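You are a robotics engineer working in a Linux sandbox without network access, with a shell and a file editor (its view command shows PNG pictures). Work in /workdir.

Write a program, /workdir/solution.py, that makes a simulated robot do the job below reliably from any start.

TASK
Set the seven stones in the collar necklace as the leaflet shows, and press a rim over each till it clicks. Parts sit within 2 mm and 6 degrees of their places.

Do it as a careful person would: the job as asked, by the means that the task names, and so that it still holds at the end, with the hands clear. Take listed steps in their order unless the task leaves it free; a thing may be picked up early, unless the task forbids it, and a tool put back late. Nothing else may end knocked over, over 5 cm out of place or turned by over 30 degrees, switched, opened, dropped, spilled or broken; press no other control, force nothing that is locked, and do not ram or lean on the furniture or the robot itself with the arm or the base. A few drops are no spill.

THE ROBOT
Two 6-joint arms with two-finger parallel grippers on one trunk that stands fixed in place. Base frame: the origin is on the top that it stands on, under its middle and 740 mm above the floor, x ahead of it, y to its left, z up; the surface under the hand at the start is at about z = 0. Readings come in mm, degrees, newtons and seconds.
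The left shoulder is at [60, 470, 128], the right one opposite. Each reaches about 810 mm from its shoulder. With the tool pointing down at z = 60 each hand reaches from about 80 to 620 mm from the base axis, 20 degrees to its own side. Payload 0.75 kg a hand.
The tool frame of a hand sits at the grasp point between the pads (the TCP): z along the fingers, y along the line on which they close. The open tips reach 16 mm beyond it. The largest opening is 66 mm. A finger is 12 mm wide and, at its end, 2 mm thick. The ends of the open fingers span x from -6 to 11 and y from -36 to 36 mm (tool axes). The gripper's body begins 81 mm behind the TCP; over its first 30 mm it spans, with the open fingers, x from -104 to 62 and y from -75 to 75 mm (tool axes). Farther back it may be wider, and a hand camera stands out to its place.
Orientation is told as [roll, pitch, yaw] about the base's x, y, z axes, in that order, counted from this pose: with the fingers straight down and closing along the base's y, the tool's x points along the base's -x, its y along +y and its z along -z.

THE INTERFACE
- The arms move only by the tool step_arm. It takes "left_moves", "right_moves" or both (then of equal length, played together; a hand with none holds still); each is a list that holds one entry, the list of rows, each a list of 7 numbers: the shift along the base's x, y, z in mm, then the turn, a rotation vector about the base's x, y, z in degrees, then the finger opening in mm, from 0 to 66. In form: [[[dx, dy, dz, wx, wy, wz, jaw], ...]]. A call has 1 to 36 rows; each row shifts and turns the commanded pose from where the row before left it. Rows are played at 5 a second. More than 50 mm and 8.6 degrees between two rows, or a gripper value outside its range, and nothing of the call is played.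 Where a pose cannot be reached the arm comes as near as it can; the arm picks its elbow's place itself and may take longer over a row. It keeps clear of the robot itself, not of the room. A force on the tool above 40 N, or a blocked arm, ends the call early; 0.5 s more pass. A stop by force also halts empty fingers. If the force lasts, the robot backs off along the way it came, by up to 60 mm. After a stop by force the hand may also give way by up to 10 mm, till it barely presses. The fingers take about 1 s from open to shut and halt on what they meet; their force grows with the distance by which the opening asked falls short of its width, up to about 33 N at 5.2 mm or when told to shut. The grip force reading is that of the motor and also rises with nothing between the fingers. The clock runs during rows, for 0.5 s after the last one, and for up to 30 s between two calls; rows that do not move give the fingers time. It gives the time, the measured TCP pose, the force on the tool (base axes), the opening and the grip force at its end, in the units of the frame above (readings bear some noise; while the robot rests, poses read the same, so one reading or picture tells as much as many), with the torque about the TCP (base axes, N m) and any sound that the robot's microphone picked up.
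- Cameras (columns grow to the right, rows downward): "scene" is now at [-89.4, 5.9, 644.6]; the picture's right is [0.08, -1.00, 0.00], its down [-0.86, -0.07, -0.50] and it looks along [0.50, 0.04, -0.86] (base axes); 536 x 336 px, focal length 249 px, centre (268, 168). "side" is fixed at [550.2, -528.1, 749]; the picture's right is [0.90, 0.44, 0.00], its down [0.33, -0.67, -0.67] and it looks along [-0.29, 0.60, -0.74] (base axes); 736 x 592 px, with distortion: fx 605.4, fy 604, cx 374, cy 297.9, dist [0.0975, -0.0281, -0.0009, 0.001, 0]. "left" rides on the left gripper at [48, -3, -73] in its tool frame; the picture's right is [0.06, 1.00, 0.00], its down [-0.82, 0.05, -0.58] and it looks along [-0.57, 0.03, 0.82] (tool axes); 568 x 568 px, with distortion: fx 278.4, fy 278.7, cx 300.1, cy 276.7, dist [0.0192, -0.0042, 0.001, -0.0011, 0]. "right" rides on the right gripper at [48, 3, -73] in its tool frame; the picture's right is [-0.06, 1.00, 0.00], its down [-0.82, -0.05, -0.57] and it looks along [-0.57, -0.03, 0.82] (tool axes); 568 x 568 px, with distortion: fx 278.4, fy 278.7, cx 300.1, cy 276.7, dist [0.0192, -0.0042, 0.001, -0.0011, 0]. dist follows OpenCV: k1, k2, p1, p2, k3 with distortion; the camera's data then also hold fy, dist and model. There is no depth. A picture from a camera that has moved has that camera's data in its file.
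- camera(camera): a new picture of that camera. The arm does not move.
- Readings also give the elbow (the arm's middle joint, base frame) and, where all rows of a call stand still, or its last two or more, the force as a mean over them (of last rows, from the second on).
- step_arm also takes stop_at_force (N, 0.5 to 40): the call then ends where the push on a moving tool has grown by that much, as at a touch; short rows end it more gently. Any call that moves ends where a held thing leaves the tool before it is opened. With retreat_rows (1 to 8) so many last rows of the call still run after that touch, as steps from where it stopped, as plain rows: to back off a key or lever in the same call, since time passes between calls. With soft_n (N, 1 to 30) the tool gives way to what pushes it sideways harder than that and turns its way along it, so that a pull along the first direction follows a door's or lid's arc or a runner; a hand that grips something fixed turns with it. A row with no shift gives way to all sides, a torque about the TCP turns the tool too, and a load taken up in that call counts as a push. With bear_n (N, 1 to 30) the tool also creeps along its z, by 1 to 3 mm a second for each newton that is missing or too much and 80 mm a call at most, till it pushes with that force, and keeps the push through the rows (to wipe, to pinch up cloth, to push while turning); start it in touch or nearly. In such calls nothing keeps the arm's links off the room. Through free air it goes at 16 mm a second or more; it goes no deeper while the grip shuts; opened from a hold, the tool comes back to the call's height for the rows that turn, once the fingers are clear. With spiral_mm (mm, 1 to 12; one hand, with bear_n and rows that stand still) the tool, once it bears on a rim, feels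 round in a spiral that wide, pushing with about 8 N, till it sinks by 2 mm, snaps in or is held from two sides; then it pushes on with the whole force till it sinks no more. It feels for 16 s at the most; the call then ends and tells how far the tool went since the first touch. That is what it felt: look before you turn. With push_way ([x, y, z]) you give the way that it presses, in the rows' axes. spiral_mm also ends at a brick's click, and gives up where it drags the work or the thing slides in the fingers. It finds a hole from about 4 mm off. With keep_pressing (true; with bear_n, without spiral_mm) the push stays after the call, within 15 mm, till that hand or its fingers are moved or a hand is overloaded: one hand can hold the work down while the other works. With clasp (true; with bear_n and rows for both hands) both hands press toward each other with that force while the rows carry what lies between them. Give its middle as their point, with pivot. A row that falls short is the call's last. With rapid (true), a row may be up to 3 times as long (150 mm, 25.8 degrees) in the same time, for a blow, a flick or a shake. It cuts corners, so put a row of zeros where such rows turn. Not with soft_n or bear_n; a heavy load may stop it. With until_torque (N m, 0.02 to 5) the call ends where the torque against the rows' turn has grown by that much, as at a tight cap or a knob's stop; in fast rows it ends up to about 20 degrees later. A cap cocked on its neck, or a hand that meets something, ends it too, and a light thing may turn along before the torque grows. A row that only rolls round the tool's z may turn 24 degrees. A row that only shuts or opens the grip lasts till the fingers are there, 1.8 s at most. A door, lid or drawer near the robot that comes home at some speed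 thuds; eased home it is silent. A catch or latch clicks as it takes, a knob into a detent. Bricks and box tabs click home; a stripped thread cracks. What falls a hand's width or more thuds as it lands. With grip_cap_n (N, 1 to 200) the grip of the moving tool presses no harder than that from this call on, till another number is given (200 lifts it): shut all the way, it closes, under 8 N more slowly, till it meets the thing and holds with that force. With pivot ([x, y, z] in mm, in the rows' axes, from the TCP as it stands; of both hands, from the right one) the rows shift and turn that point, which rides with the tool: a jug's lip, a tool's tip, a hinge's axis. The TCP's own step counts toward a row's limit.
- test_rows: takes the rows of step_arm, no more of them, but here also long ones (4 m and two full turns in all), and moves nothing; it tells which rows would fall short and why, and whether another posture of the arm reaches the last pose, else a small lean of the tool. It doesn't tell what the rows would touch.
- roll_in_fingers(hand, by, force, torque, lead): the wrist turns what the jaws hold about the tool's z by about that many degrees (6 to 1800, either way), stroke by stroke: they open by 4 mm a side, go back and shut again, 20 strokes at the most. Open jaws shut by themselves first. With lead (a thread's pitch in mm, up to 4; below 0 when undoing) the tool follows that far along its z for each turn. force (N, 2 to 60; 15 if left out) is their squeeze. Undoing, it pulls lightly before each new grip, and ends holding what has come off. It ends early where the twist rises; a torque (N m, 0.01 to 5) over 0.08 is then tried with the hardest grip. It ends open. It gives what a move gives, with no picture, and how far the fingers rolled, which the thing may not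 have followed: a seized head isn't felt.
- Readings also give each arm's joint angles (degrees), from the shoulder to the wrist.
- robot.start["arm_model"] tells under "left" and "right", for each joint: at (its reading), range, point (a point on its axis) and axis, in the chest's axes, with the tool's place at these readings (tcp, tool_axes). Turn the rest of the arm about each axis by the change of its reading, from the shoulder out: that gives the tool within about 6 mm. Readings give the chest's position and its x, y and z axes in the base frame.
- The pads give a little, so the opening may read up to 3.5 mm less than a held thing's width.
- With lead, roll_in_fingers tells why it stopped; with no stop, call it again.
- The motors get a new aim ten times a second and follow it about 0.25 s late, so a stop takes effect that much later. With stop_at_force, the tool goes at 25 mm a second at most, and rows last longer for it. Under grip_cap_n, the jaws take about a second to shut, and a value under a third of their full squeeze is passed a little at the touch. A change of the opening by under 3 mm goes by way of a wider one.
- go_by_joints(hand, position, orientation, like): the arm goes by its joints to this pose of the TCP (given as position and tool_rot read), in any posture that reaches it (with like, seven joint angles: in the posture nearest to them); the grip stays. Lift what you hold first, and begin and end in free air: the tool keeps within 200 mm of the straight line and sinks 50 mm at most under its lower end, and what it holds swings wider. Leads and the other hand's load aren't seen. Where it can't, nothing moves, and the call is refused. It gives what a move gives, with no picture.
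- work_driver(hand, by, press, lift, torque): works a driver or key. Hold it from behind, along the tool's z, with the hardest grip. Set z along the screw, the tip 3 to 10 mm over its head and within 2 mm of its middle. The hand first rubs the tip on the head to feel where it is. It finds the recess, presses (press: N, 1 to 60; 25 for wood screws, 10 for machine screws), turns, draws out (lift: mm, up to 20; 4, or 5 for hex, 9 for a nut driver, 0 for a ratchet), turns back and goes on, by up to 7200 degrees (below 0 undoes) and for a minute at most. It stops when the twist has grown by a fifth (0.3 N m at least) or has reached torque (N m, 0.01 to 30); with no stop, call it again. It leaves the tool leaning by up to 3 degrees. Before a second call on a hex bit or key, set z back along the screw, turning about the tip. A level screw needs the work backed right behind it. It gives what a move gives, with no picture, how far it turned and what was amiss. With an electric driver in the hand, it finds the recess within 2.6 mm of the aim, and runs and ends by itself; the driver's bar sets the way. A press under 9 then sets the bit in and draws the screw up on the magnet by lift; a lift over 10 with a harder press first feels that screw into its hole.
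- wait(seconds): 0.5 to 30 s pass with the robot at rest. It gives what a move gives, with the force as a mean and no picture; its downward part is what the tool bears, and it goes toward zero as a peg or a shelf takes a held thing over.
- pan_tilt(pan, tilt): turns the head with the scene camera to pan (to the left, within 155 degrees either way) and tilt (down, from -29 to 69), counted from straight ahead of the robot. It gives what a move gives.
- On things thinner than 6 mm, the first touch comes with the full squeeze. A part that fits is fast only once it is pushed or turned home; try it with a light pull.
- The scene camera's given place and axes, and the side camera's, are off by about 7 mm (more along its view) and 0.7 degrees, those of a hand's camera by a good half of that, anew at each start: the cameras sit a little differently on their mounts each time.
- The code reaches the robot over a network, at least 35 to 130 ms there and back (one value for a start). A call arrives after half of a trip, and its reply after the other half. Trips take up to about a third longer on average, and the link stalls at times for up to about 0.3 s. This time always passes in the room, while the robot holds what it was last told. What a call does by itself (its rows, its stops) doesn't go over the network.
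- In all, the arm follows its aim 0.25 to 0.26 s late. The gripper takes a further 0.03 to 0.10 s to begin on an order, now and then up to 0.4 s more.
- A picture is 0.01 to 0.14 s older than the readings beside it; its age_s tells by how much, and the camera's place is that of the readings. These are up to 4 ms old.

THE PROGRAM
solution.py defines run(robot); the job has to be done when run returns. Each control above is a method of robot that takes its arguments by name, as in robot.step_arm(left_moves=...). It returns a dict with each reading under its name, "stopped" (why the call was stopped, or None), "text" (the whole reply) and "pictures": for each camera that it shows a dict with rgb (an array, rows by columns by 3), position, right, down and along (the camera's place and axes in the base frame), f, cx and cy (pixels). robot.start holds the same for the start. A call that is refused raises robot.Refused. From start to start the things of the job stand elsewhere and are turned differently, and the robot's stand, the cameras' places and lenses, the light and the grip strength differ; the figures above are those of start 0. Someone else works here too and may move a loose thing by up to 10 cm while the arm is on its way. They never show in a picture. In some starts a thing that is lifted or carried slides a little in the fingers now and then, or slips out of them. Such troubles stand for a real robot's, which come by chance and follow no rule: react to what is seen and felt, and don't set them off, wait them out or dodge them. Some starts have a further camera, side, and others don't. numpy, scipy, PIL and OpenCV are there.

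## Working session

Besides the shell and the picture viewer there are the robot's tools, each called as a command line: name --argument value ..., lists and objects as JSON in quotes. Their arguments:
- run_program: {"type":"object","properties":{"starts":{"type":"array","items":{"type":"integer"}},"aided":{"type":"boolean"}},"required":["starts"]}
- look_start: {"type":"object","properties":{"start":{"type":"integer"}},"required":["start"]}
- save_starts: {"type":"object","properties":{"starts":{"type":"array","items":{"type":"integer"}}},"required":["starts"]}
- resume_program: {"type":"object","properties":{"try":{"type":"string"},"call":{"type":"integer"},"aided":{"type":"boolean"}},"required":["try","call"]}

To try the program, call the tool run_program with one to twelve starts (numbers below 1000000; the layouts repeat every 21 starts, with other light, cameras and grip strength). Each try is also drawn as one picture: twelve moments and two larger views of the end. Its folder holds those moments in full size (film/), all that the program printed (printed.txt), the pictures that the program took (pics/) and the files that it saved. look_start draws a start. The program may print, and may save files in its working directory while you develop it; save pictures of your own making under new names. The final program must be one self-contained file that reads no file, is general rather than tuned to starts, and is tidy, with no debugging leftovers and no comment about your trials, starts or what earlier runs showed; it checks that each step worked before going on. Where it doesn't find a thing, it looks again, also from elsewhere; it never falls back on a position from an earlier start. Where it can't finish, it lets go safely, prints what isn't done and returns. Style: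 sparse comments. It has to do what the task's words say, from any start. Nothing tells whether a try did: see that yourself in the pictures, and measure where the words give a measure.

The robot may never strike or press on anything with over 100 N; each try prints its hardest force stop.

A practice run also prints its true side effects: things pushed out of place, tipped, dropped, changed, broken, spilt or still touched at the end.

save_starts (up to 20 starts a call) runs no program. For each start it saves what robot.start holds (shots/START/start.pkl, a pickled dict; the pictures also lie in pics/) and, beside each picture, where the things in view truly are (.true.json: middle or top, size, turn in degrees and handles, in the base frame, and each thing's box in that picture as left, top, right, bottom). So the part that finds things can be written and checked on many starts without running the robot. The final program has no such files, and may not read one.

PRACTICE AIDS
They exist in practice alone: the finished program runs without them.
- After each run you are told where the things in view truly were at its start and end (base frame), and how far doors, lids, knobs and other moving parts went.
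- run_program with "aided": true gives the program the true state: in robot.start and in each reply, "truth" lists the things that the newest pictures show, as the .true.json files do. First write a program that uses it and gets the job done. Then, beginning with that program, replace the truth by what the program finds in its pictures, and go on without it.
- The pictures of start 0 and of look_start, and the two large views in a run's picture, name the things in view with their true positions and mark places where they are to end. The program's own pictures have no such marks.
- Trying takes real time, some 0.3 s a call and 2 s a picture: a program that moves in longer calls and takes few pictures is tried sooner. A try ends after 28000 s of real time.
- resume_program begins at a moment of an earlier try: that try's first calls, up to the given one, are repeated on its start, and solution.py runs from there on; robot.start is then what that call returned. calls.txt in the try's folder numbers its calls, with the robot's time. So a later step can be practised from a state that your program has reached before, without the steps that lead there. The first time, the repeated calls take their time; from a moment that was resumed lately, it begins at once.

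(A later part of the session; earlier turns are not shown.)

```bash
cd /workdir; cat src/e_job.py
```

```text
class Job:
    def __init__(self, robot):
        self.robot, self.bench = robot, Bench()
        self.hands, self.busy = [], set()

    def find_board(self):
        picture = self.robot.start['pictures']['scene']
        for pan, tilt in ((0, 55), (20, 50), (-20, 50), (0, 40), (0, 65), (0, 55)):
            score, origin, yaw = locate_board(View(picture))
            if score > .6:
                return origin, yaw
            self.robot.pan_tilt(pan=pan, tilt=tilt)
            picture = self.robot.camera(camera='scene')['pictures']['scene']
        raise Trouble('the work board is not in sight')

    def park(self, hand):
        hand.travel(np.array([-70, 285 * hand.side, 175.]), 0, jaw=66)
        self.busy.discard(hand)

    def use(self, hand):
        for other in self.busy - {hand}:
            self.park(other)
        self.busy.add(hand)

    def look(self, hand, must_match=True):
        view = hand.picture()
        if not hand.locate(view, self.bench) and must_match:
            raise Trouble(f'the {hand.name} camera does not recognise the board')
        return view.placed(*hand.camera_pose())

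    def look_from(self, hand, x, y, z, yaw, must_match=False):
        """The place and the yaw in degrees are those for the left hand; the right one mirrors them."""
        self.use(hand)
        hand.travel(np.array([x, y * hand.side, z], float), yaw * DEG * hand.side, jaw=66)
        return self.look(hand, must_match)

    def calibrate(self, hand):
        for x, y, yaw in ((-50, 40, 0), (-70, 70, -15), (-60, 100, -30), (-80, 50, 0)):
            y += max(0, hand.distance(np.array([x, (y - 30) * hand.side, 0])) - REACH + 15)
            try:
                hand.balance_colours(self.look_from(hand, x, y, 170, yaw, True))
                self.look_from(hand, x + 5, y - 30, 95, yaw, True)
                if hand.find_fingers():
                    return
            except Trouble as trouble:
                print(trouble)
        raise Trouble(f'the {hand.name} hand cannot be calibrated')

    def prepare(self):
        origin, yaw = self.find_board()
        self.hands = [Hand(self.robot, name, origin, yaw) for name in ('left', 'right')]
        self.busy = set(self.hands)
        feet = [np.zeros(3)] + [hand.chain.points[0] * (1, 1, 0) for hand in self.hands]
        self.bench.pole, *self.bench.shoulders = (feet - origin) @ turn(UP * yaw)
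        for hand in reversed(self.hands):
            self.calibrate(hand)
            self.park(hand)
            self.bench.survey(self.look(hand, False))
        for kind in reversed(RADIUS):
            self.search(kind)

    def search(self, kind, height=175):
        """Looks round from place after place until all loose parts of this kind are known."""
        hands = self.hands[::-1 if is_rim(kind) else 1]
        for x, y, yaw in LOOKOUTS:
            for hand in hands:
                if self.bench.lacks(kind):
                    self.bench.survey(self.look_from(hand, x, y, height, yaw))
        if self.bench.lacks(kind):
            x, y = np.clip(self.bench.let_go_at[:2], (-70, -70), (-30, 70))
            hand = min(hands, key=lambda hand: hand.distance(np.array([x, y, 0])))
            aside = self.look_from(hand, x - 70, y * hand.side, 90, -90)
            self.bench.survey_collar(self.look_from(hand, x, y * hand.side, 90, -90), aside, kind)

    def grasp_for(self, hand, part, yaws=None):
        """The fingertips' place and the yaw that leave the most room round a part."""
        opening, best = 2 * part.radius + 9, (-np.inf,)
        ahead = -part.foot[:2] / max(norm(part.foot[:2]), 120)
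        for yaw in yaws or np.arange(-165, 91, 15) * DEG * hand.side:
            R = upright(yaw)
            tips = part.foot + 3 * part.axes[:, 2] - 1.3 * UP
            under = self.bench.height(gripper_points(opening - 6)[:12] @ R.T + tips).max()
            lift = np.clip(under + .7 - tips[2], 0, 1.5)
            merit = (self.bench.room(tips + UP * lift, R, opening) - lift - 15 * abs(R[:, 1] @ part.axes[:, 2])
                     - 1.5 * R[:2, 0] @ ahead - .7 * np.sin(yaw * hand.side))
            best = max(best, (merit, yaw, tips + UP * lift), key=lambda choice: choice[0])
        return best[2], best[1]

    def look_aside(self, hand, part, yaw):
        """A view of a part from one side, for telling which way up it lies."""
        across = upright(yaw)[:, 1]
        across *= np.copysign(85, across @ (np.array([-40, 150 * hand.side, 0]) - part.foot))
        hand.travel(np.r_[(part.foot + across)[:2], CARRY], yaw, jaw=66)
        return self.look(hand, False)

    def sight(self, hand, part, spread, aside=None):
        view = self.look(hand, False)
        seen, quality = self.bench.measure(view, part.kind, part.foot, spread)
        if quality < .3:
            raise Trouble(f'the {part.kind} is no longer where it was')
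        return self.bench.either_way_up(seen, view, aside) if aside else seen

    def pick(self, hand, part):
        self.use(hand)
        bench, kind, width = self.bench, part.kind, 2 * part.radius
        bench.loose.remove(part)
        tips, yaw = self.grasp_for(hand, part)
        aside = self.look_aside(hand, part, yaw) if kind in bench.upset else None
        hand.travel(tips + UP * 24, yaw, jaw=width + 9)
        part = self.sight(hand, part, 2.5, aside)
        tips, best_yaw = self.grasp_for(hand, part)
        if part.tilt > LEVEL or bench.room(tips, upright(yaw), width + 9) < 2:
            yaw = best_yaw
        if norm((tips - hand.tips)[:2]) > 3 or abs(yaw - hand.yaw) > 10 * DEG:
            hand.go((tips + UP * 18, yaw))
            part = self.sight(hand, part, 2.5 if part.inverted else 1.5, aside)
        tips = self.grasp_for(hand, part, [yaw])[0]
        hand.go((tips + UP * .5, yaw))
        self.close_on(hand, part, tips)

    def close_on(self, hand, part, tips):
        """Grips a part; anew and lower if the fingers ride up on it."""
        tolerance = 1.1 if is_rim(part.kind) else .7
        for lower in (0, .6, 1.2):
            if lower:
                hand.release()
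            hand.settle(tips - UP * lower, 1., tolerance)
            hand.shut_on(part)
            if hand.tips[2] < tips[2] + 2.6 * tolerance:
                break
        hand.hold(part)

    def check_load(self, hand, view):
        """Refines where the part sits between the fingers."""
        load = hand.load()
        seen, share = load.fitted(view, 1.2)
        shift = hand.tool.T @ (seen.foot - load.foot)
        if share < .3 or norm(shift) > 3:
            raise Trouble(f'the {load.kind} has shifted in the fingers')
        hand.held.foot[0] += .55 * shift[0]

    def put_down(self, hand):
        """Lays the held part on a free, level place that both hands reach."""
        bench = self.bench
        p, R = bench.block_pose()
        spots = [R @ (np.r_[COLLAR_MIDDLE, 0] + r * way) + p for r in (0, 16, 32) for way in compass(12)]
        spots += [np.array([BOARD[0] - 38, y, 0.]) for y in range(-120, 121, 20)]
        spots = [np.r_[spot[:2], bench.height(spot)] for spot in spots]
        spot = min(spots, key=lambda spot: max(other.distance(spot) for other in self.hands) + 60 * (spot[2] == 0)
                   + sum(20 * max(0, 55 - norm((part.foot - spot)[:2])) for part in bench.loose))
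        self.lay(hand, spot, -90 * DEG * hand.side if spot[2] else 0)

    def lay(self, hand, spot, yaw):
        load = hand.load()
        rise = load.radius * np.sin(load.tilt)
        hand.travel(spot + UP * (rise + hand.held.foot[2] + 10), yaw)
        self.look(hand, False)
        hand.lower(spot[2] + rise)
        self.bench.loose.append(Part(load.kind, np.r_[hand.load().foot[:2], spot[2]], inverted=load.inverted))
        hand.release()
        self.bench.touch_block()

    def turn_over(self, hand):
        """Rights a part on a corner of the block, where the hand can lean far one way and then the other."""
        bench, radius = self.bench, hand.held.radius
        p, R = bench.block_pose()
        corner, opening = R @ (-72, (102 - radius) * hand.side, BLOCK[4]) + p, 2 * radius + 9
        above = corner + UP * 40

        def room(yaws):
            return (bench.room(corner + UP * 7, upright(yaws[0], TAKE_PITCH), opening)
                    + bench.room(corner + UP * 12, upright(yaws[1], LEAVE_PITCH), opening))

        take, leave = max(np.array([(-195, -15), (-205, -25), (-215, -35)]) * DEG * hand.side, key=room)
        self.lay(hand, corner, take)
        part = bench.loose.pop()
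        hand.go((above, take))
        hand.go((above, take), pitch=TAKE_PITCH, jaw=opening)
        part, share = part.fitted(self.look(hand), 2.5)
        if share < .3:
            raise Trouble(f'the {part.kind} is no longer where it was')
        hand.slant(part.foot + UP * 9 + 4 * hand.tool[:, 2], take, TAKE_PITCH, 1.2)
        hand.shut_on(part)
        hand.hold(part)
        hand.go((above, take), pitch=TAKE_PITCH)
        hand.go((above, take), (above, leave))
        self.look(hand, False)
        hand.go((above, leave), pitch=LEAVE_PITCH)
        hanging = max(8, hand.tips[2] - hand.load().solid()[:, 2].min())
        ahead = hand.tool[:, 2] * (1, 1, 0) * (radius - 5)
        hand.slant(corner + ahead + UP * (hanging + 1), leave, LEAVE_PITCH, 2.5)
        hand.release()
        hand.go((above, leave), pitch=LEAVE_PITCH)
        hand.go((above + UP * 25, leave), jaw=66)
        bench.let_go_at = corner
        bench.survey(self.look(hand, False))

    def insert(self, hand, i):
        """Puts the held stone into its cup, or presses the held rim over its stone."""
        bench, kind = self.bench, hand.held.kind
        yaw = -90 * DEG * hand.side - CUP_ANGLES[i] + bench.block[2]

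        def hover():
            mouth = np.r_[bench.seat(i, kind)[:2], CUP_WALL]
            return mouth + hand.glide() * (5 if is_rim(kind) else 3) - hand.tool @ hand.held.foot

        hand.travel(bench.seat(i, kind) + UP * 20 - upright(yaw) @ hand.held.foot, yaw)
        self.check_load(hand, self.look(hand))
        hand.go((hover(), yaw))
        self.look(hand)
        hand.settle(hover(), .5, 2., hand.glide())
        bench.touch_block()
        hand.lower(bench.seat(i, kind)[2])
        if is_rim(kind):
            for force in (2, 5, 9):
                if not hand.clicked:
                    hand.press(force)
            if not hand.clicked:
                raise Trouble(f'the {kind} did not click')
        bench.filled[i] += 1
        hand.release()
        hand.go((hand.tips + UP * 20, yaw))
        if not (hand.clicked if is_rim(kind) else bench.shows_stone(self.look(hand, False), i, 1.5)):
            bench.filled[i] -= 1
            bench.loose.append(bench.resting(kind, bench.seat(i, kind)))
            raise Trouble(f'the {kind} does not sit in its place')

    def step(self, i, kind):
        """Takes a part one move nearer to its place; far parts are handed over by way of a spot in the middle."""
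        part = min(self.bench.known(kind), key=lambda part: (self.bench.missed(part) // 2, norm(part.foot[:2])))
        seat = self.bench.seat(i, kind)
        near = min(self.hands, key=lambda hand: hand.distance(part.foot))
        best = min(self.hands, key=lambda hand: max(hand.distance(part.foot), hand.distance(seat)))
        direct = max(best.distance(part.foot), best.distance(seat)) < max(REACH, near.distance(part.foot) + 40)
        hand = best if direct else near
        if self.attempt(self.pick, hand, part):
            action = (self.insert, hand, i) if direct and hand.load().tilt < LEVEL else (self.put_down, hand)
            if self.attempt(*((self.turn_over, hand) if hand.held.inverted else action)):
                return
            self.bench.let_go_at = hand.tips
        else:
            self.bench.misses.append(part.foot)
        self.bench.upset.add(kind)
        if not any(self.attempt(self.recover, hand, i) for _ in range(3)):
            raise Trouble(f'the {hand.name} hand does not get clear')

    def recover(self, hand, i):
        """Gets the hand clear, takes a new look at things and lays down what it still holds."""
        if hand.anchored:
            self.bench.filled[i] += 1
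        if hand.anchored or hand.jaw == 0 and not hand.held:
            hand.release()
        self.bench.touch_block(4)
        hand.travel(np.r_[hand.tips[:2], 100], hand.yaw)
        if hand.held:
            self.look(hand, False)
            self.put_down(hand)
        else:
            hand.travel(np.r_[hand.tips[:2], 140], hand.yaw, jaw=66)
            self.bench.survey(self.look(hand, False))

    def inspect_stones(self):
        """A cup counts as empty again if neither hand's camera sees its stone."""
        doubtful = range(len(CUPS))
        for hand in sorted(self.hands, key=lambda hand: hand not in self.busy):
            if doubtful:
                view = self.look_from(hand, -60, 30, 130, 0)
                doubtful = [i for i in doubtful if not self.bench.shows_stone(view, i, 2.5)]
        for i in doubtful:
            self.bench.filled[i] = 0

    def work(self):
        self.prepare()
        tries = Counter()
        while self.bench.to_do():
            task = i, kind = self.bench.to_do()[0]
            tries[task] += 1
            if tries[task] > 12:
                raise Trouble(f'the {kind} for cup {i + 1} cannot be found or set')
            self.search(kind, 175 if tries[task] % 2 else 135)
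            if task in self.bench.to_do() and self.bench.known(kind):
                self.step(i, kind)
            if not is_rim(kind) and all(self.bench.filled):
                self.inspect_stones()

    def finish(self):
        """Empties the hands and takes them away from the work."""
        for hand in list(self.busy):
            if hand.held and not hand.anchored:
                self.attempt(self.put_down, hand)
            if hand.jaw == 0:
                self.attempt(hand.release)
            if not self.attempt(self.park, hand):
                self.attempt(self.park, hand)

    def attempt(self, action, *arguments):
        try:
            action(*arguments)
            return True
        except (Trouble, self.robot.Refused, np.linalg.LinAlgError) as trouble:
            print(trouble)
            return False


def run(robot):
    job = Job(robot)
    job.attempt(job.work)
    job.finish()
    left = [f'{kind} at cup {i + 1}' for i, kind in job.bench.to_do()]
    print('Not done (cups counted from the left): ' + ', '.join(left) if left else 'All stones and rims are set.')
```

```bash
cd /workdir; cat src/c_bench.py
```

```text
class Part:
    """A stone or a rim, given by the middle of its underside and its axes. It may lie upside down."""

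    def __init__(self, kind, foot, axes=np.eye(3), inverted=False):
        self.kind, self.foot, self.axes, self.inverted = kind, np.array(foot, float), axes, inverted
        self.radius = RADIUS[kind]
        self.tilt = np.arccos(min(1, axes[2, 2]))
        self.trust = 1.

    def frame(self):
        if self.inverted:
            return self.foot + self.axes[:, 2] * profile(self.kind)[-1, 1], self.axes * (1, -1, -1)
        return self.foot, self.axes

    def placed(self, X):
        p, R = self.frame()
        return X @ R.T + p

    def solid(self):
        side = profile(self.kind)
        return self.placed((compass(16)[:, None] * side[:, :1] + UP * side[:, 1:]).reshape(-1, 3))

    def edges(self, eye):
        p, R = self.frame()
        eye, h = (eye - p) @ R, HEIGHT[self.kind]
        if is_rim(self.kind):
            side = profile(self.kind)
            outline = round_edges(side, eye, 'gold', 48)
            edges = join([subset(outline, outline[0][:, 2] < h / 2), round_edges(side[1:], eye, 'gold', 48),
                          round_edges(np.array([[self.radius - RIM_LIP, h]]), eye, 'gold', 48, True)])
        else:
            edges = round_edges(profile(self.kind), eye, self.kind, 64)
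        return self.placed(edges[0]), edges[1] @ R.T, edges[2] @ R.T, edges[3]

    def colour_fit(self, view):
        """How well the picture's colours on its top suit its kind."""
        r, h = self.radius, HEIGHT[self.kind]
        rings = [(r - 2.5, h)] if is_rim(self.kind) else [(r * .25, h - 1.5), (r * .55, h - 3)]
        uv = view.project(self.placed(np.concatenate([compass(24) * radius + UP * z for radius, z in rings])))
        uv = uv[view.sees(uv)]
        return likeness(self.kind, sample(view.rgb, uv)).mean() if len(uv) > 10 else 0

    def fitted(self, view, spread):
        """The part shifted level to where the picture shows it, and the share of its outline that was seen."""
        match = Match(view, self.edges(view.p), np.eye(2) * spread ** 2, np.eye(3)[:, :2])
        seen = Part(self.kind, self.foot + (*match.shift, 0), self.axes, self.inverted)
        return seen, match.share * (match.hits >= 14)


class Bench:
    """What is known of the board: where the block has slid to, what the cups hold, and the loose parts."""

    def __init__(self):
        self.block = np.zeros(3)
        self.block_spread = np.zeros((3, 3))
        self.filled = [0] * len(CUPS)
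        self.loose, self.misses, self.upset = [], [], set()
        self.pole, self.shoulders = np.zeros(3), []
        self.let_go_at = np.zeros(3)
        self.touch_block()

    def to_do(self):
        return [(i, kind) for i, kind in LEAFLET_ORDER if self.filled[i] <= is_rim(kind)]

    def known(self, kind):
        return [part for part in self.loose if part.kind == kind]

    def missed(self, part):
        """How often a grasp has failed at this part's place."""
        return sum(norm((part.foot - place)[:2]) < 8 for place in self.misses)

    def lacks(self, kind):
        trusted = [part for part in self.known(kind) if self.missed(part) < 2]
        return len(trusted) < sum(wanted == kind for _, wanted in self.to_do())

    def touch_block(self, by=1):
        self.block_spread = self.block_spread + np.diag([by, by, by * .5 * DEG]) ** 2

    def block_pose(self):
        return np.r_[self.block[:2], 0], turn(UP * self.block[2])

    def seat(self, i, kind):
        p, R = self.block_pose()
        return R @ np.r_[CUPS[i], RIM_SEAT if is_rim(kind) else CUP_FLOOR] + p

    def height(self, places):
        """Height of what lies under these places."""
        p, R = self.block_pose()
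        xy = places[..., :2]
        on_block = (xy - p[:2]) @ R[:2, :2]
        z = np.clip(4 * (xy[..., 0] - LEAFLET_FOOT), 0, 250)
        for box in (BOARD, *RAILS):
            z = np.where(inside(box, xy), box[4], z)
        z = np.where(inside(BLOCK, on_block), BLOCK[4], z)
        z = np.where((abs(norm(on_block - COLLAR_MIDDLE) - 86) < 7) & (on_block[..., 0] < 0), PLATE, z)
        for cup, stone, filled in zip(CUPS, STONES, self.filled):
            out = norm(on_block - cup) - RADIUS[stone]
            z = np.where(out < 2.7, RIM_SEAT + 8 if filled == 2 else PLATE, z)
            z = np.where(out < 1.2, np.maximum(z, CUP_WALL), z)
            z = np.where(out < .4, CUP_FLOOR + (np.clip(4 - out, 0, 11) if filled else 0), z)
        rounds = [(part.foot, part.radius, part.foot[2] + HEIGHT[part.kind]) for part in self.loose]
        for middle, radius, top in rounds + [(self.pole, 48, 70), (self.pole, 30, 600)]:
            z = np.where(norm(xy - middle[:2]) < radius, top, z)
        return z

    def resting(self, kind, place):
        """The part as it would lie at this place: flat, or leaning on an edge."""
        radii = np.linspace(.98 if is_rim(kind) else .05, 1, 10) * (RADIUS[kind] - 1.8)
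        under = (compass(40)[:, None] * radii[:, None]).reshape(-1, 3)
        slopes = (np.linspace(0, .7, 29)[:, None, None] * compass(16)).reshape(-1, 3)
        lifts = (self.height(under + place) - slopes @ under.T).max(1)
        best = np.argmin(lifts + .5 * norm(slopes))
        slope = norm(slopes[best])
        lean = np.cross(slopes[best], UP) * np.arctan(slope) / (slope + 1e-9)
        return Part(kind, [*place[:2], lifts[best]], turn(lean))

    def room(self, tips, R, opening):
        """How far (up to 5 mm) the gripper could shift sideways from this pose without touching anything."""
        margins = np.arange(6)
        probes = (gripper_points(opening) @ R.T + tips)[:, None, None] + margins[:, None, None] * compass(8)
        touched = (self.height(probes) > probes[..., 2] - .3).any((0, 2))
        return margins[touched].min(initial=6) - 1

    def collar_edges(self, eye):
        sets = [box_edges(BLOCK, eye, 3.5)]
        for cup, stone, rim, filled in zip(CUPS, STONES, RIMS, self.filled):
            r, foot = RADIUS[stone], np.r_[cup, 0]
            side = [[r + 2.72, PLATE], [r + 1.14, CUP_WALL]]
            if filled == 2:
                side = np.r_[side, profile(rim) + (0, RIM_SEAT)]
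            flange = round_edges(np.array(side), eye - foot, 'gold', 40)
            radial = np.r_[cup - COLLAR_MIDDLE, 0] / 86
            rounds = [subset(flange, abs(flange[2] @ radial) > 10.2 / (r + 3))]
            if filled == 0:
                wall = np.array([[r + .27, CUP_FLOOR], [r + .4, CUP_WALL - .3]])
                X, tangent, inward, looks = round_edges(wall, eye - foot, 'floor', 40, True)
                rounds.append((X, tangent, -inward, looks))
            sets += [(X + foot, *rest) for X, *rest in rounds]
        return join(sets)

    def landmarks(self, eye):
        """The edges of board and block, and how they move with the camera (6 modes) and the block (3)."""
        on_mat = join([box_edges(MAT, eye, sign=-1)] + [box_edges(rail, eye) for rail in RAILS])
        X = on_mat[0]
        hidden = np.zeros(len(X), bool)
        for z in (19, 25, BLOCK[4]):
            hidden |= inside(BLOCK, X + (eye - X) * ((z - X[:, 2]) / (eye[2] - X[:, 2]))[:, None], 1)
        p, R = self.block_pose()
        X, tangent, outward, looks = self.collar_edges((eye - p) @ R)
        edges = join([(X @ R.T + p, tangent @ R.T, outward @ R.T, looks), subset(on_mat, ~hidden)])
        modes = np.zeros((len(edges[0]), 3, 9))
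        modes[:, :, :3] = np.eye(3)
        modes[:, :, 3:6] = turning_modes(edges[0], eye, np.eye(3))
        modes[:len(X), :2, 6:8] = np.eye(2)
        modes[:len(X), :, 8:] = turning_modes(edges[0][:len(X)], p, [UP])
        return edges, modes

    def measure(self, view, kind, place, spread):
        """Fits a part of this kind that lies near the place. Gives it with the quality of the fit."""
        for doubt in (spread, 1.):
            part, share = self.resting(kind, place).fitted(view, doubt)
            place = part.foot
        return part, share * min(1, 2 * part.colour_fit(view))

    def either_way_up(self, part, view, other_view):
        """The part upright or upside down, whichever two views agree on better."""
        upended = Part(part.kind, part.foot, part.axes, True)
        if not is_rim(part.kind):
            upended = Part(part.kind, [*part.foot[:2], self.height(part.foot)], inverted=True)
        choices = []
        for guess in (part, upended):
            (seen, share), (again, other_share) = guess.fitted(view, 2.), guess.fitted(other_view, 3.)
            choices.append((share + other_share - min(norm(seen.foot - again.foot), 6) / 5 + guess.tilt, seen))
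        return max(choices, key=lambda choice: choice[0])[1]

    def shows_stone(self, view, i, tolerance):
        stone = Part(STONES[i], self.seat(i, STONES[i]))
        seen, share = stone.fitted(view, 1.)
        return share > .35 and seen.colour_fit(view) > .1 and norm(seen.foot - stone.foot) < tolerance

    def spots(self, view):
        """Places whose colours look like some kind of part."""
        cell = 2.
        xs, ys = np.arange(-300, LEAFLET_FOOT - 5, cell), view.p[1] + np.arange(-360, 360, cell)
        grid = np.stack([*np.meshgrid(xs, ys, indexing='ij'), np.zeros((len(xs), len(ys)))], -1)
        radii = norm(np.stack(np.mgrid[-15:16, -15:16], -1)) * cell
        sight_lines = [grid + (view.p - grid) * z / view.p[2] for z in (0, 35, 70)]
        clear = np.all([norm(grid - shoulder) > 115 for shoulder in self.shoulders]
                       + [norm((p - self.pole)[..., :2]) > 60 for p in sight_lines], 0)
        likes = {kind: (likeness(kind, view.rgb) * view.free).astype(np.float32) for kind in RADIUS}
        for level in (0, MAT[4], RAILS[0][4], BLOCK[4]):
            points = grid + UP * (level + 6)
            uv = view.project(points)
            usable = view.sees(uv) & (norm(points - view.p) < 1.9 * (view.p[2] - level))
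            near_level = cv2.dilate(np.uint8(ground(grid) == level), np.ones((5, 5))) > 0
            for kind, r in RADIUS.items():
                body = (radii < r - .5) & (radii > (r - 4.5 if is_rim(kind) else -1))
                around = (abs(radii - r - 6) < 2.5) | (radii < (r - 7 if is_rim(kind) else 0))
                kernel = np.float32(body / body.sum() - around / around.sum())
                score = cv2.filter2D(sample(likes[kind], uv) * usable, -1, kernel)
                peaks = (score > .25) & (score == cv2.dilate(score, np.ones((9, 9)))) & near_level & clear
                for i, j in np.argwhere(peaks):
                    yield kind, grid[i, j]

    def near_cup(self, place):
        return any(norm((self.seat(i, kind) - place)[:2]) < 20 for i, kind in enumerate(STONES))

    def note(self, part):
        if all(norm((part.foot - other.foot)[:2]) > part.radius + other.radius - 5 for other in self.loose):
            self.loose.append(part)

    def survey(self, view):
        """Notes the loose parts that the picture shows, away from the cups, whose glints pass for parts."""
        parts, self.loose = self.loose, []
        for kind, place in self.spots(view):
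            part, quality = self.measure(view, kind, place, 3.)
            if quality > .48 and not self.near_cup(part.foot):
                part.trust = quality * view.sees(view.project(part.solid())).mean() / norm(part.foot - view.p)
                parts.append(part)
        for part in sorted(parts, key=lambda part: -part.trust):
            self.note(part)

    def survey_collar(self, view, other_view, kind):
        """Notes the likeliest place of a part that has fallen on the collar."""
        def merit(part, quality):
            return quality - norm((part.foot - self.let_go_at)[:2]) / 40 - self.missed(part) / 2

        cups = [i for i, wanted in self.to_do() if wanted == kind]
        for i in sorted(cups, key=lambda i: norm(self.seat(i, kind) - self.let_go_at)):
            if not is_rim(kind) and self.shows_stone(view, i, 2):
                if not self.either_way_up(Part(kind, self.seat(i, kind)), view, other_view).inverted:
                    self.filled[i] = 1
                    return
        taken = [self.seat(i, kind) for i, filled in enumerate(self.filled) if filled > is_rim(kind)]
        places = [self.seat(i, kind) for i in cups] + [place for like, place in self.spots(view) if like == kind]
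        fits = [self.measure(view, kind, place, 3.) for place in places]
        fits = [(part, quality) for part, quality in fits if quality > .35 and self.near_cup(part.foot)
                and all(norm((part.foot - seat)[:2]) > 8 for seat in taken)]
        if fits:
            self.note(max(fits, key=lambda fit: merit(*fit))[0])
```

```bash
cd /workdir; cat src/d_hand.py
```

```text
class Trouble(Exception):
    """A step did not work."""


class Chain:
    """An arm's kinematics as its motors tell them, in the base frame."""
    JOINTS = [0, 1, 3, 4, 5, 6]

    def __init__(self, start, name):
        model = start['arm_model'][name]
        chest, axes = np.array(start['chest position']), np.array(start['chest axes'])
        self.rest = np.array(model['at'])[self.JOINTS] * DEG
        self.points = np.array(model['point'])[self.JOINTS] @ axes + chest
        self.axes = np.array(model['axis'])[self.JOINTS] @ axes
        self.axes /= norm(self.axes)[:, None]
        self.tcp = np.array(model['tcp']) @ axes + chest
        self.tool = Rotation.from_matrix((np.array(model['tool_axes']) @ axes).T).as_matrix()

    def pose(self, q):
        """Position, orientation and Jacobian of the tool."""
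        R, t, axes, points = np.eye(3), np.zeros(3), np.zeros((6, 3)), np.zeros((6, 3))
        for i, (axis, point, angle) in enumerate(zip(self.axes, self.points, q - self.rest)):
            axes[i], points[i] = R @ axis, R @ point + t
            step = turn(axis * angle)
            t, R = R @ (point - step @ point) + t, R @ step
        p = R @ self.tcp + t
        return p, R @ self.tool, np.r_[np.cross(axes, p - points).T, axes.T]


def solve(pose, p, R, q):
    """Joint angles near q at which the function pose gives p and R, or None."""
    for _ in range(40):
        now_p, now_R, J = pose(q)
        step = np.linalg.lstsq(J, np.r_[p - now_p, turn_of(R @ now_R.T)], rcond=None)[0]
        q = q + step * min(1, .25 / (abs(step).max() + 1e-12))
        if abs(step).max() < 2e-5:
            return q
    return None


def upright(yaw, pitch=0.):
    return turn(UP * yaw) @ DOWN @ turn([0, pitch, 0])


class Friction:
    """Learns by how much each motor's aim has to lead its joint."""
    # Unknowns: dead bands, sag of the joints, sag of the shoulder by reach, offset of the commanded pose.
    BANDS = np.array([.11, 1.12, .37, .08, .17, .09]) * DEG
    TYPICAL = np.r_[BANDS, np.array([0, -1.57, -.27, 0, -.06, 0, 1.31, -2.45]) * DEG, 0, 0, -8, 0, 0, 0]
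    DOUBT = np.r_[.07 * BANDS + .02 * DEG, np.array([.06, .25, .12, .04, .1, .08, .2, .35]) * DEG,
                  2, 2, 4, DEG, DEG, .2 * DEG]
    SCATTER = np.array([.03, .1, .04, .09, .09, .11]) * DEG
    COMMAND, COMMAND_SHIFT = slice(14, 20), slice(14, 17)

    def __init__(self, chain, q):
        self.chain = chain
        self.values, self.spread = self.TYPICAL.copy(), np.diag(self.DOUBT ** 2)
        self.update(self.terms(q, 0), -self.lead(q), np.diag(self.BANDS / 2 + .1 * DEG) ** 2)

    def terms(self, q, way):
        _, R, J = self.chain.pose(q)
        sag, inverse = np.zeros((6, 2)), np.linalg.inv(J)
        sag[1] = J[2, 1:3] / 300
        return np.c_[np.eye(6) * way, np.eye(6), sag, inverse[:, :3], inverse[:, 3:] @ R]

    def lead(self, q, way=0):
        return self.terms(q, way) @ self.values

    def update(self, terms, misses, noise):
        link = self.spread @ terms.T
        surprise = misses @ np.linalg.solve(terms @ link + noise, misses)
        gain = link @ np.linalg.inv((terms @ link + noise) * max(1, surprise / 20))
        self.values += gain @ misses
        self.spread -= gain @ link.T

    def learn(self, start, goal, way, q):
        self.spread[self.COMMAND_SHIFT, self.COMMAND_SHIFT] += np.eye(3) * .15 ** 2
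        moved = (abs(way) > .9) | (abs(q - start) > .08 * DEG)
        terms = self.terms(goal, way)[moved]
        jitter = .55 * terms[:, self.COMMAND_SHIFT]
        self.update(terms, (goal - q)[moved], np.diag(self.SCATTER[moved] ** 2) + jitter @ jitter.T)

    def command_reset(self):
        self.values[self.COMMAND] = self.TYPICAL[self.COMMAND]
        self.spread[self.COMMAND] = self.spread[:, self.COMMAND] = 0
        self.spread[self.COMMAND, self.COMMAND] = np.diag(2 * self.DOUBT[self.COMMAND]) ** 2


class Hand:
    """One arm. It learns from its camera where its fingertips truly are."""
    TIPS = np.array([4.2, 0, 14.3])
    # Unknowns: joint offsets, sag, local joint errors, tip shift and turn, board shift and turn.
    LOCAL = slice(12, 18)
    DOUBT = np.r_[np.full(6, 1.5 * DEG), np.full(6, .8 * DEG), np.full(6, .1 * DEG),
                  [4, 4, 4], np.full(3, .5 * DEG), [10, 10, 3], .2 * DEG, .2 * DEG, 1.5 * DEG]

    def __init__(self, robot, name, origin, yaw):
        self.robot, self.name, self.side = robot, name, 1 if name == 'left' else -1
        self.origin, self.axes = origin, turn(UP * yaw)
        self.chain = Chain(robot.start, name)
        p, R = self.tool_reading(robot.start)
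        view = View(robot.start['pictures'][name])
        self.lens, self.lens_axes = R.T @ (view.p - p), R.T @ view.R
        self.lens_from_tips = self.lens - self.TIPS
        self.gain = np.ones(3, np.float32)
        self.q = solve(self.chain.pose, p, R, self.chain.rest)
        self.aim = self.q.copy()
        self.friction = Friction(self.chain, self.q)
        self.lesson = None
        self.opening = self.jaw = robot.start[name + '_opening']
        self.errors = np.zeros(len(self.DOUBT))
        self.spread = np.diag(self.DOUBT ** 2)
        self.reading, self.reading_bias = p, np.zeros(3)
        self.held, self.clicked = None, False

    def tool_reading(self, reply):
        R = Rotation.from_euler('xyz', reply[self.name + '_tool_rot'], degrees=True).as_matrix() @ DOWN
        return np.array(reply[self.name + '_position'], float), R

    def pose(self, q, errors=None):
        """Where the fingertips truly are at these motor angles, with the Jacobian."""
        e = self.errors if errors is None else errors
        lever = self.chain.pose(q)[2][2] / 500
        p, R, J = self.chain.pose(q + e[:6] + e[6:12] * lever + e[self.LOCAL])
        reach = R @ (self.TIPS + e[18:21])
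        to_work = turn(e[27:]) @ self.axes.T
        J = np.r_[to_work @ (J[:3] + np.cross(J[3:].T, reach).T), to_work @ J[3:]]
        return to_work @ (p + reach - self.origin) + e[24:27], to_work @ R @ turn(e[21:24]), J

    @property
    def tips(self):
        return self.pose(self.q)[0]

    @property
    def tool(self):
        return self.pose(self.q)[1]

    @property
    def yaw(self):
        across, middle = self.tool[:, 1], -45 * DEG * self.side
        return (np.arctan2(-across[0], across[1]) - middle + np.pi) % (2 * np.pi) - np.pi + middle

    @property
    def anchored(self):
        """Whether it holds a rim that has clicked home, and so has to stay where it is."""
        return self.held is not None and self.clicked

    def distance(self, place):
        """How far out from the shoulder a place lies."""
        return norm((self.axes @ place + self.origin - self.chain.points[0])[:2])

    def load(self):
        """The held part, where it is now."""
        p, R, _ = self.pose(self.q)
        return Part(self.held.kind, R @ self.held.foot + p, R @ self.held.axes, self.held.inverted)

    def hold(self, part):
        p, R, _ = self.pose(self.q)
        self.held = Part(part.kind, R.T @ (part.foot - p) * (1, 0, 1), R.T @ part.axes, part.inverted)
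        self.clicked = False

    def moved_to(self, q):
        kept = np.exp(-norm(q - self.q) / (12 * DEG))
        self.errors[self.LOCAL] *= kept
        self.spread[self.LOCAL] *= kept
        self.spread[:, self.LOCAL] *= kept
        self.spread[self.LOCAL, self.LOCAL] += np.diag(self.DOUBT[self.LOCAL] ** 2 * (1.1 - kept ** 2))
        self.q = q

    def learn(self):
        if self.lesson:
            self.friction.learn(*self.lesson, self.q)
        self.lesson = None

    def listen(self, reply):
        for sound in re.findall(r'\b(snap|pop)\b', reply['text']):
            self.clicked = sound == 'snap'
        return reply

    def play(self, aims, jaws=None):
        """Sends the motors through these joint aims, one a row."""
        self.learn()
        rows = []
        p, R, _ = self.chain.pose(self.aim)
        for i, aim in enumerate(aims):
            next_p, next_R, _ = self.chain.pose(aim)
            shift, twist = next_p - p, turn_of(next_R @ R.T) / DEG
            pieces = int(max(norm(shift) / 48, norm(twist) / 8.4)) + 1
            self.jaw = self.jaw if jaws is None else float(np.clip(jaws[i], 0, 66))
            rows += [[*(shift / pieces).tolist(), *(twist / pieces).tolist(), self.jaw]] * pieces
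            p, R = next_p, next_R
        self.aim = aims[-1]
        for first in range(0, len(rows), 36):
            reply = self.listen(self.robot.step_arm(**{self.name + '_moves': [rows[first:first + 36]]}))
            self.opening = reply[self.name + '_opening']
            self.reading, R = self.tool_reading(reply)
            self.moved_to(solve(self.chain.pose, self.reading - self.reading_bias, R, self.q))
            stopped = reply['stopped'] or 'commanded pose is now' in reply['text']
            if stopped:
                self.aim = self.q.copy()
                self.friction.command_reset()
                break
        if self.held and (self.opening < 2 * self.held.radius - 5 or 'left the tool' in reply['text']):
            kind, self.held = self.held.kind, self.held if self.clicked else None
            raise Trouble(f'the {kind} slipped out of the fingers')
        if stopped:
            raise Trouble(f'the {self.name} arm was stopped: {reply["stopped"]}')

    def follow(self, path, jaw=None, learn=True):
        """Leads each joint along the path by its friction, then lets it rest in the middle of its dead band."""
        if self.anchored:
            return
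        self.learn()
        start, way, aims = self.q, np.zeros(6), []
        for q, step in zip(path, np.diff([start, *path], axis=0)):
            way = np.clip(way + step / (.02 * DEG), -1, 1)
            aims.append(q + self.friction.lead(q, way))
        aims += [aims[-1]] * 3 + [path[-1] + self.friction.lead(path[-1])]
        self.play(aims, None if jaw is None else [jaw] * len(aims))
        self.lesson = (start, path[-1], way) if learn else None

    def go(self, *legs, jaw=None, pitch=0.):
        """Moves along straight legs, each given as its end place and yaw. The first one takes on the pitch."""
        path, q = [], self.q
        p0, yaw0 = self.tips, self.yaw
        lean = turn_of(upright(yaw0, pitch).T @ self.tool)
        for p1, yaw1 in legs:
            length, angle = norm(p1 - p0), max(abs(yaw1 - yaw0), 1.5 * norm(lean))
            count = int(max(length / 24, angle / (5.2 * DEG), np.sqrt(length) / 1.5)) + 1
            for s in (1 - np.cos(np.arange(1, count + 1) / count * np.pi)) / 2:
                R = upright(yaw0 + s * (yaw1 - yaw0), pitch) @ turn(lean * (1 - s))
                q = solve(self.pose, p0 + s * (p1 - p0), R, q)
                if q is None:
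                    raise Trouble(f'the {self.name} hand cannot reach {np.round(p1)}')
                path.append(q)
            p0, yaw0, lean = p1, yaw1, np.zeros(3)
        self.follow(path, jaw)

    def travel(self, place, yaw, jaw=None):
        """Goes up, across and down to a place."""
        tips, legs = self.tips, []
        if tips[2] < CARRY - 3:
            legs.append((np.r_[tips[:2], CARRY], self.yaw))
        legs.append((np.r_[place[:2], max(place[2], CARRY)], yaw))
        if place[2] < CARRY:
            legs.append((place, yaw))
        self.go(*legs, jaw=jaw)

    def nudge(self, place, learn=True):
        """A short, exact move by shoulder and wrist alone, which leans the hand a little."""
        p, _, J = self.pose(self.q)
        step = np.zeros(6)
        step[[1, 3, 4]] = np.linalg.solve(J[:3, [1, 3, 4]], place - p)
        step[abs(step) < .03 * DEG] = 0
        count = int(norm(place - p) / 2) + 1
        self.follow([self.q + step * (i + 1) / count for i in range(count)], learn=learn)

    def settle(self, place, across, height, along=UP):
        """Brings the fingertips within these tolerances of a line through a place, and of its height."""
        for slack in np.linspace(1, 3, 10):
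            miss = place - self.tips
            aside, level = miss - along * miss[2], abs(miss[2]) < height * slack
            if self.anchored or level and norm(aside) < across * slack:
                return
            if norm(aside) > 3 or norm(self.tool[:2, 2]) > 1.6 * DEG:
                self.go((place, self.yaw))
            else:
                self.nudge(self.tips + aside if level else place)
        raise Trouble(f'the {self.name} hand does not settle')

    def slant(self, place, yaw, pitch, tolerance):
        """Brings the pitched hand down to a place."""
        self.go((place + UP * 8, yaw), pitch=pitch)
        for slack in np.linspace(1, 2.5, 5):
            self.go((place, yaw), pitch=pitch)
            if norm(place - self.tips) < tolerance * slack:
                return
        raise Trouble(f'the {self.name} hand does not settle')

    def glide(self):
        """The fingertips' way for each mm of height when the shoulder moves alone."""
        way = self.pose(self.q)[2][:3, 1]
        return way / way[2]

    def lower(self, height):
        """Sets the held part down at this height by the shoulder alone, which keeps to its line."""
        for _ in range(3):
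            self.nudge(self.tips + self.glide() * (height - .8 - self.load().foot[2]), learn=False)
            if self.load().foot[2] < height + (4 if is_rim(self.held.kind) else 1.5):
                return

    def press(self, force):
        """Pushes straight down with about this force, then eases off."""
        levers = -self.pose(self.q)[2][2]
        lead = self.friction.lead(self.q, np.sign(levers) * (abs(levers) > 100))
        aim = self.q + lead + levers * force / STIFFNESS
        self.play([(self.aim + aim) / 2] + [aim] * 3)
        self.play([self.q + self.friction.lead(self.q)] * 2)

    def grip(self, *jaws):
        self.play([self.aim] * len(jaws), jaws)

    def shut_on(self, part):
        width = 2 * part.radius
        self.grip(width + 6, width + 2, width - 2, width - 6, 0, 0, 0)
        if abs(self.opening - width + 1.4) > 1.6:
            raise Trouble(f'the fingers did not close on a {part.kind}')

    def release(self):
        width, self.held = self.opening, None
        self.grip(width - .5, width + 2.5, width + 5.5, width + 8, width + 8)

    def camera_pose(self, errors=None):
        p, R, _ = self.pose(self.q, errors)
        return p + R @ self.lens_from_tips, R @ self.lens_axes

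    def picture(self):
        """A new picture, placed where the camera is believed to be, with the fingers ruled out."""
        view = View(self.listen(self.robot.camera(camera=self.name))['pictures'][self.name])
        view.rgb *= self.gain
        R = view.R @ self.lens_axes.T
        p = view.p - R @ self.lens
        self.reading_bias += np.clip(.5 * (self.reading - p - self.reading_bias), -.5, .5)
        self.moved_to(solve(self.chain.pose, p, R, self.q))
        p, R, _ = self.pose(self.q)
        return view.placed(*self.camera_pose()).without(s @ R.T + p for s in finger_solids(self.opening))

    def locate(self, view, bench):
        """Corrects the believed poses of hand and block by a picture. Tells whether it matched."""
        p, R = self.camera_pose()
        slopes = []
        for change in np.diag(self.DOUBT * 1e-3):
            next_p, next_R = self.camera_pose(self.errors + change)
            slopes.append(np.r_[p - next_p, turn_of(R @ next_R.T)] / change.max())
        link = self.spread @ np.array(slopes)
        spread = np.array(slopes).T @ link
        gain = link @ np.linalg.inv(spread)
        if self.held:
            view = view.without([self.load().solid()])
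        errors, block = self.errors.copy(), bench.block
        for width in (2., .1):
            view = view.placed(*self.camera_pose(errors))
            edges, modes = bench.landmarks(view.p)
            doubt = block_diag(spread * width + np.diag(np.repeat([.3, .1 * DEG], 3)) ** 2, bench.block_spread)
            match = Match(view, edges, doubt, modes)
            if match.hits < 25 or match.share < .22:
                bench.block = block
                return False
            errors += gain @ match.shift[:6]
            bench.block = bench.block + match.shift[6:]
            if norm(match.shift[:3]) < 3 and norm(match.shift[3:6]) < DEG:
                break
        after = np.linalg.inv(np.linalg.inv(block_diag(spread, bench.block_spread)) + match.knowledge / 2)
        self.errors, bench.block_spread = errors, after[6:, 6:]
        self.spread = self.spread - gain @ (spread - after[:6, :6]) @ gain.T
        return True

    def balance_colours(self, view):
        x, y = np.meshgrid(np.linspace(-90, 170, 40), np.linspace(-285, 285, 80))
        p = np.stack([x, y, np.full(x.shape, MAT[4])], -1)
        uv = view.project(p[(ground(p) == MAT[4]) & ~inside(BLOCK, p, 25)])
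        red, blue = chroma(sample(view.rgb, uv[view.sees(uv)]))
        if len(red) > 50:
            self.gain *= np.exp([-.26 - np.median(red), 0, -.24 - np.median(blue)]).astype(np.float32)

    def find_fingers(self):
        """Measures where the camera sits on the gripper, from the fingertips at two openings."""
        found = []
        for jaw in (48, 22):
            self.grip(*[jaw] * 5)
            view, fits = self.picture(), []
            view.free[:] = 1
            edges = finger_edges(np.clip(jaw, self.opening - .2, self.opening + .2))
            for depth in (0, -8, 8, -16, 16):
                lens = self.lens_from_tips + depth * self.lens_axes[:, 2]
                for spread in (4., 1.5, .7):
                    match = Match(view.placed(lens, self.lens_axes), edges, np.eye(3) * spread ** 2)
                    lens = lens - match.shift
                fits.append((match.share, lens))
            share, lens = max(fits, key=lambda fit: fit[0])
            if share < .75:
                return False
            found.append(lens)
        if norm(found[0] - found[1]) > 2:
            return False
        lens = .75 * found[0] + .25 * found[1]
        self.errors[18:21] -= lens - self.lens_from_tips
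        self.lens_from_tips = lens
        return True
```

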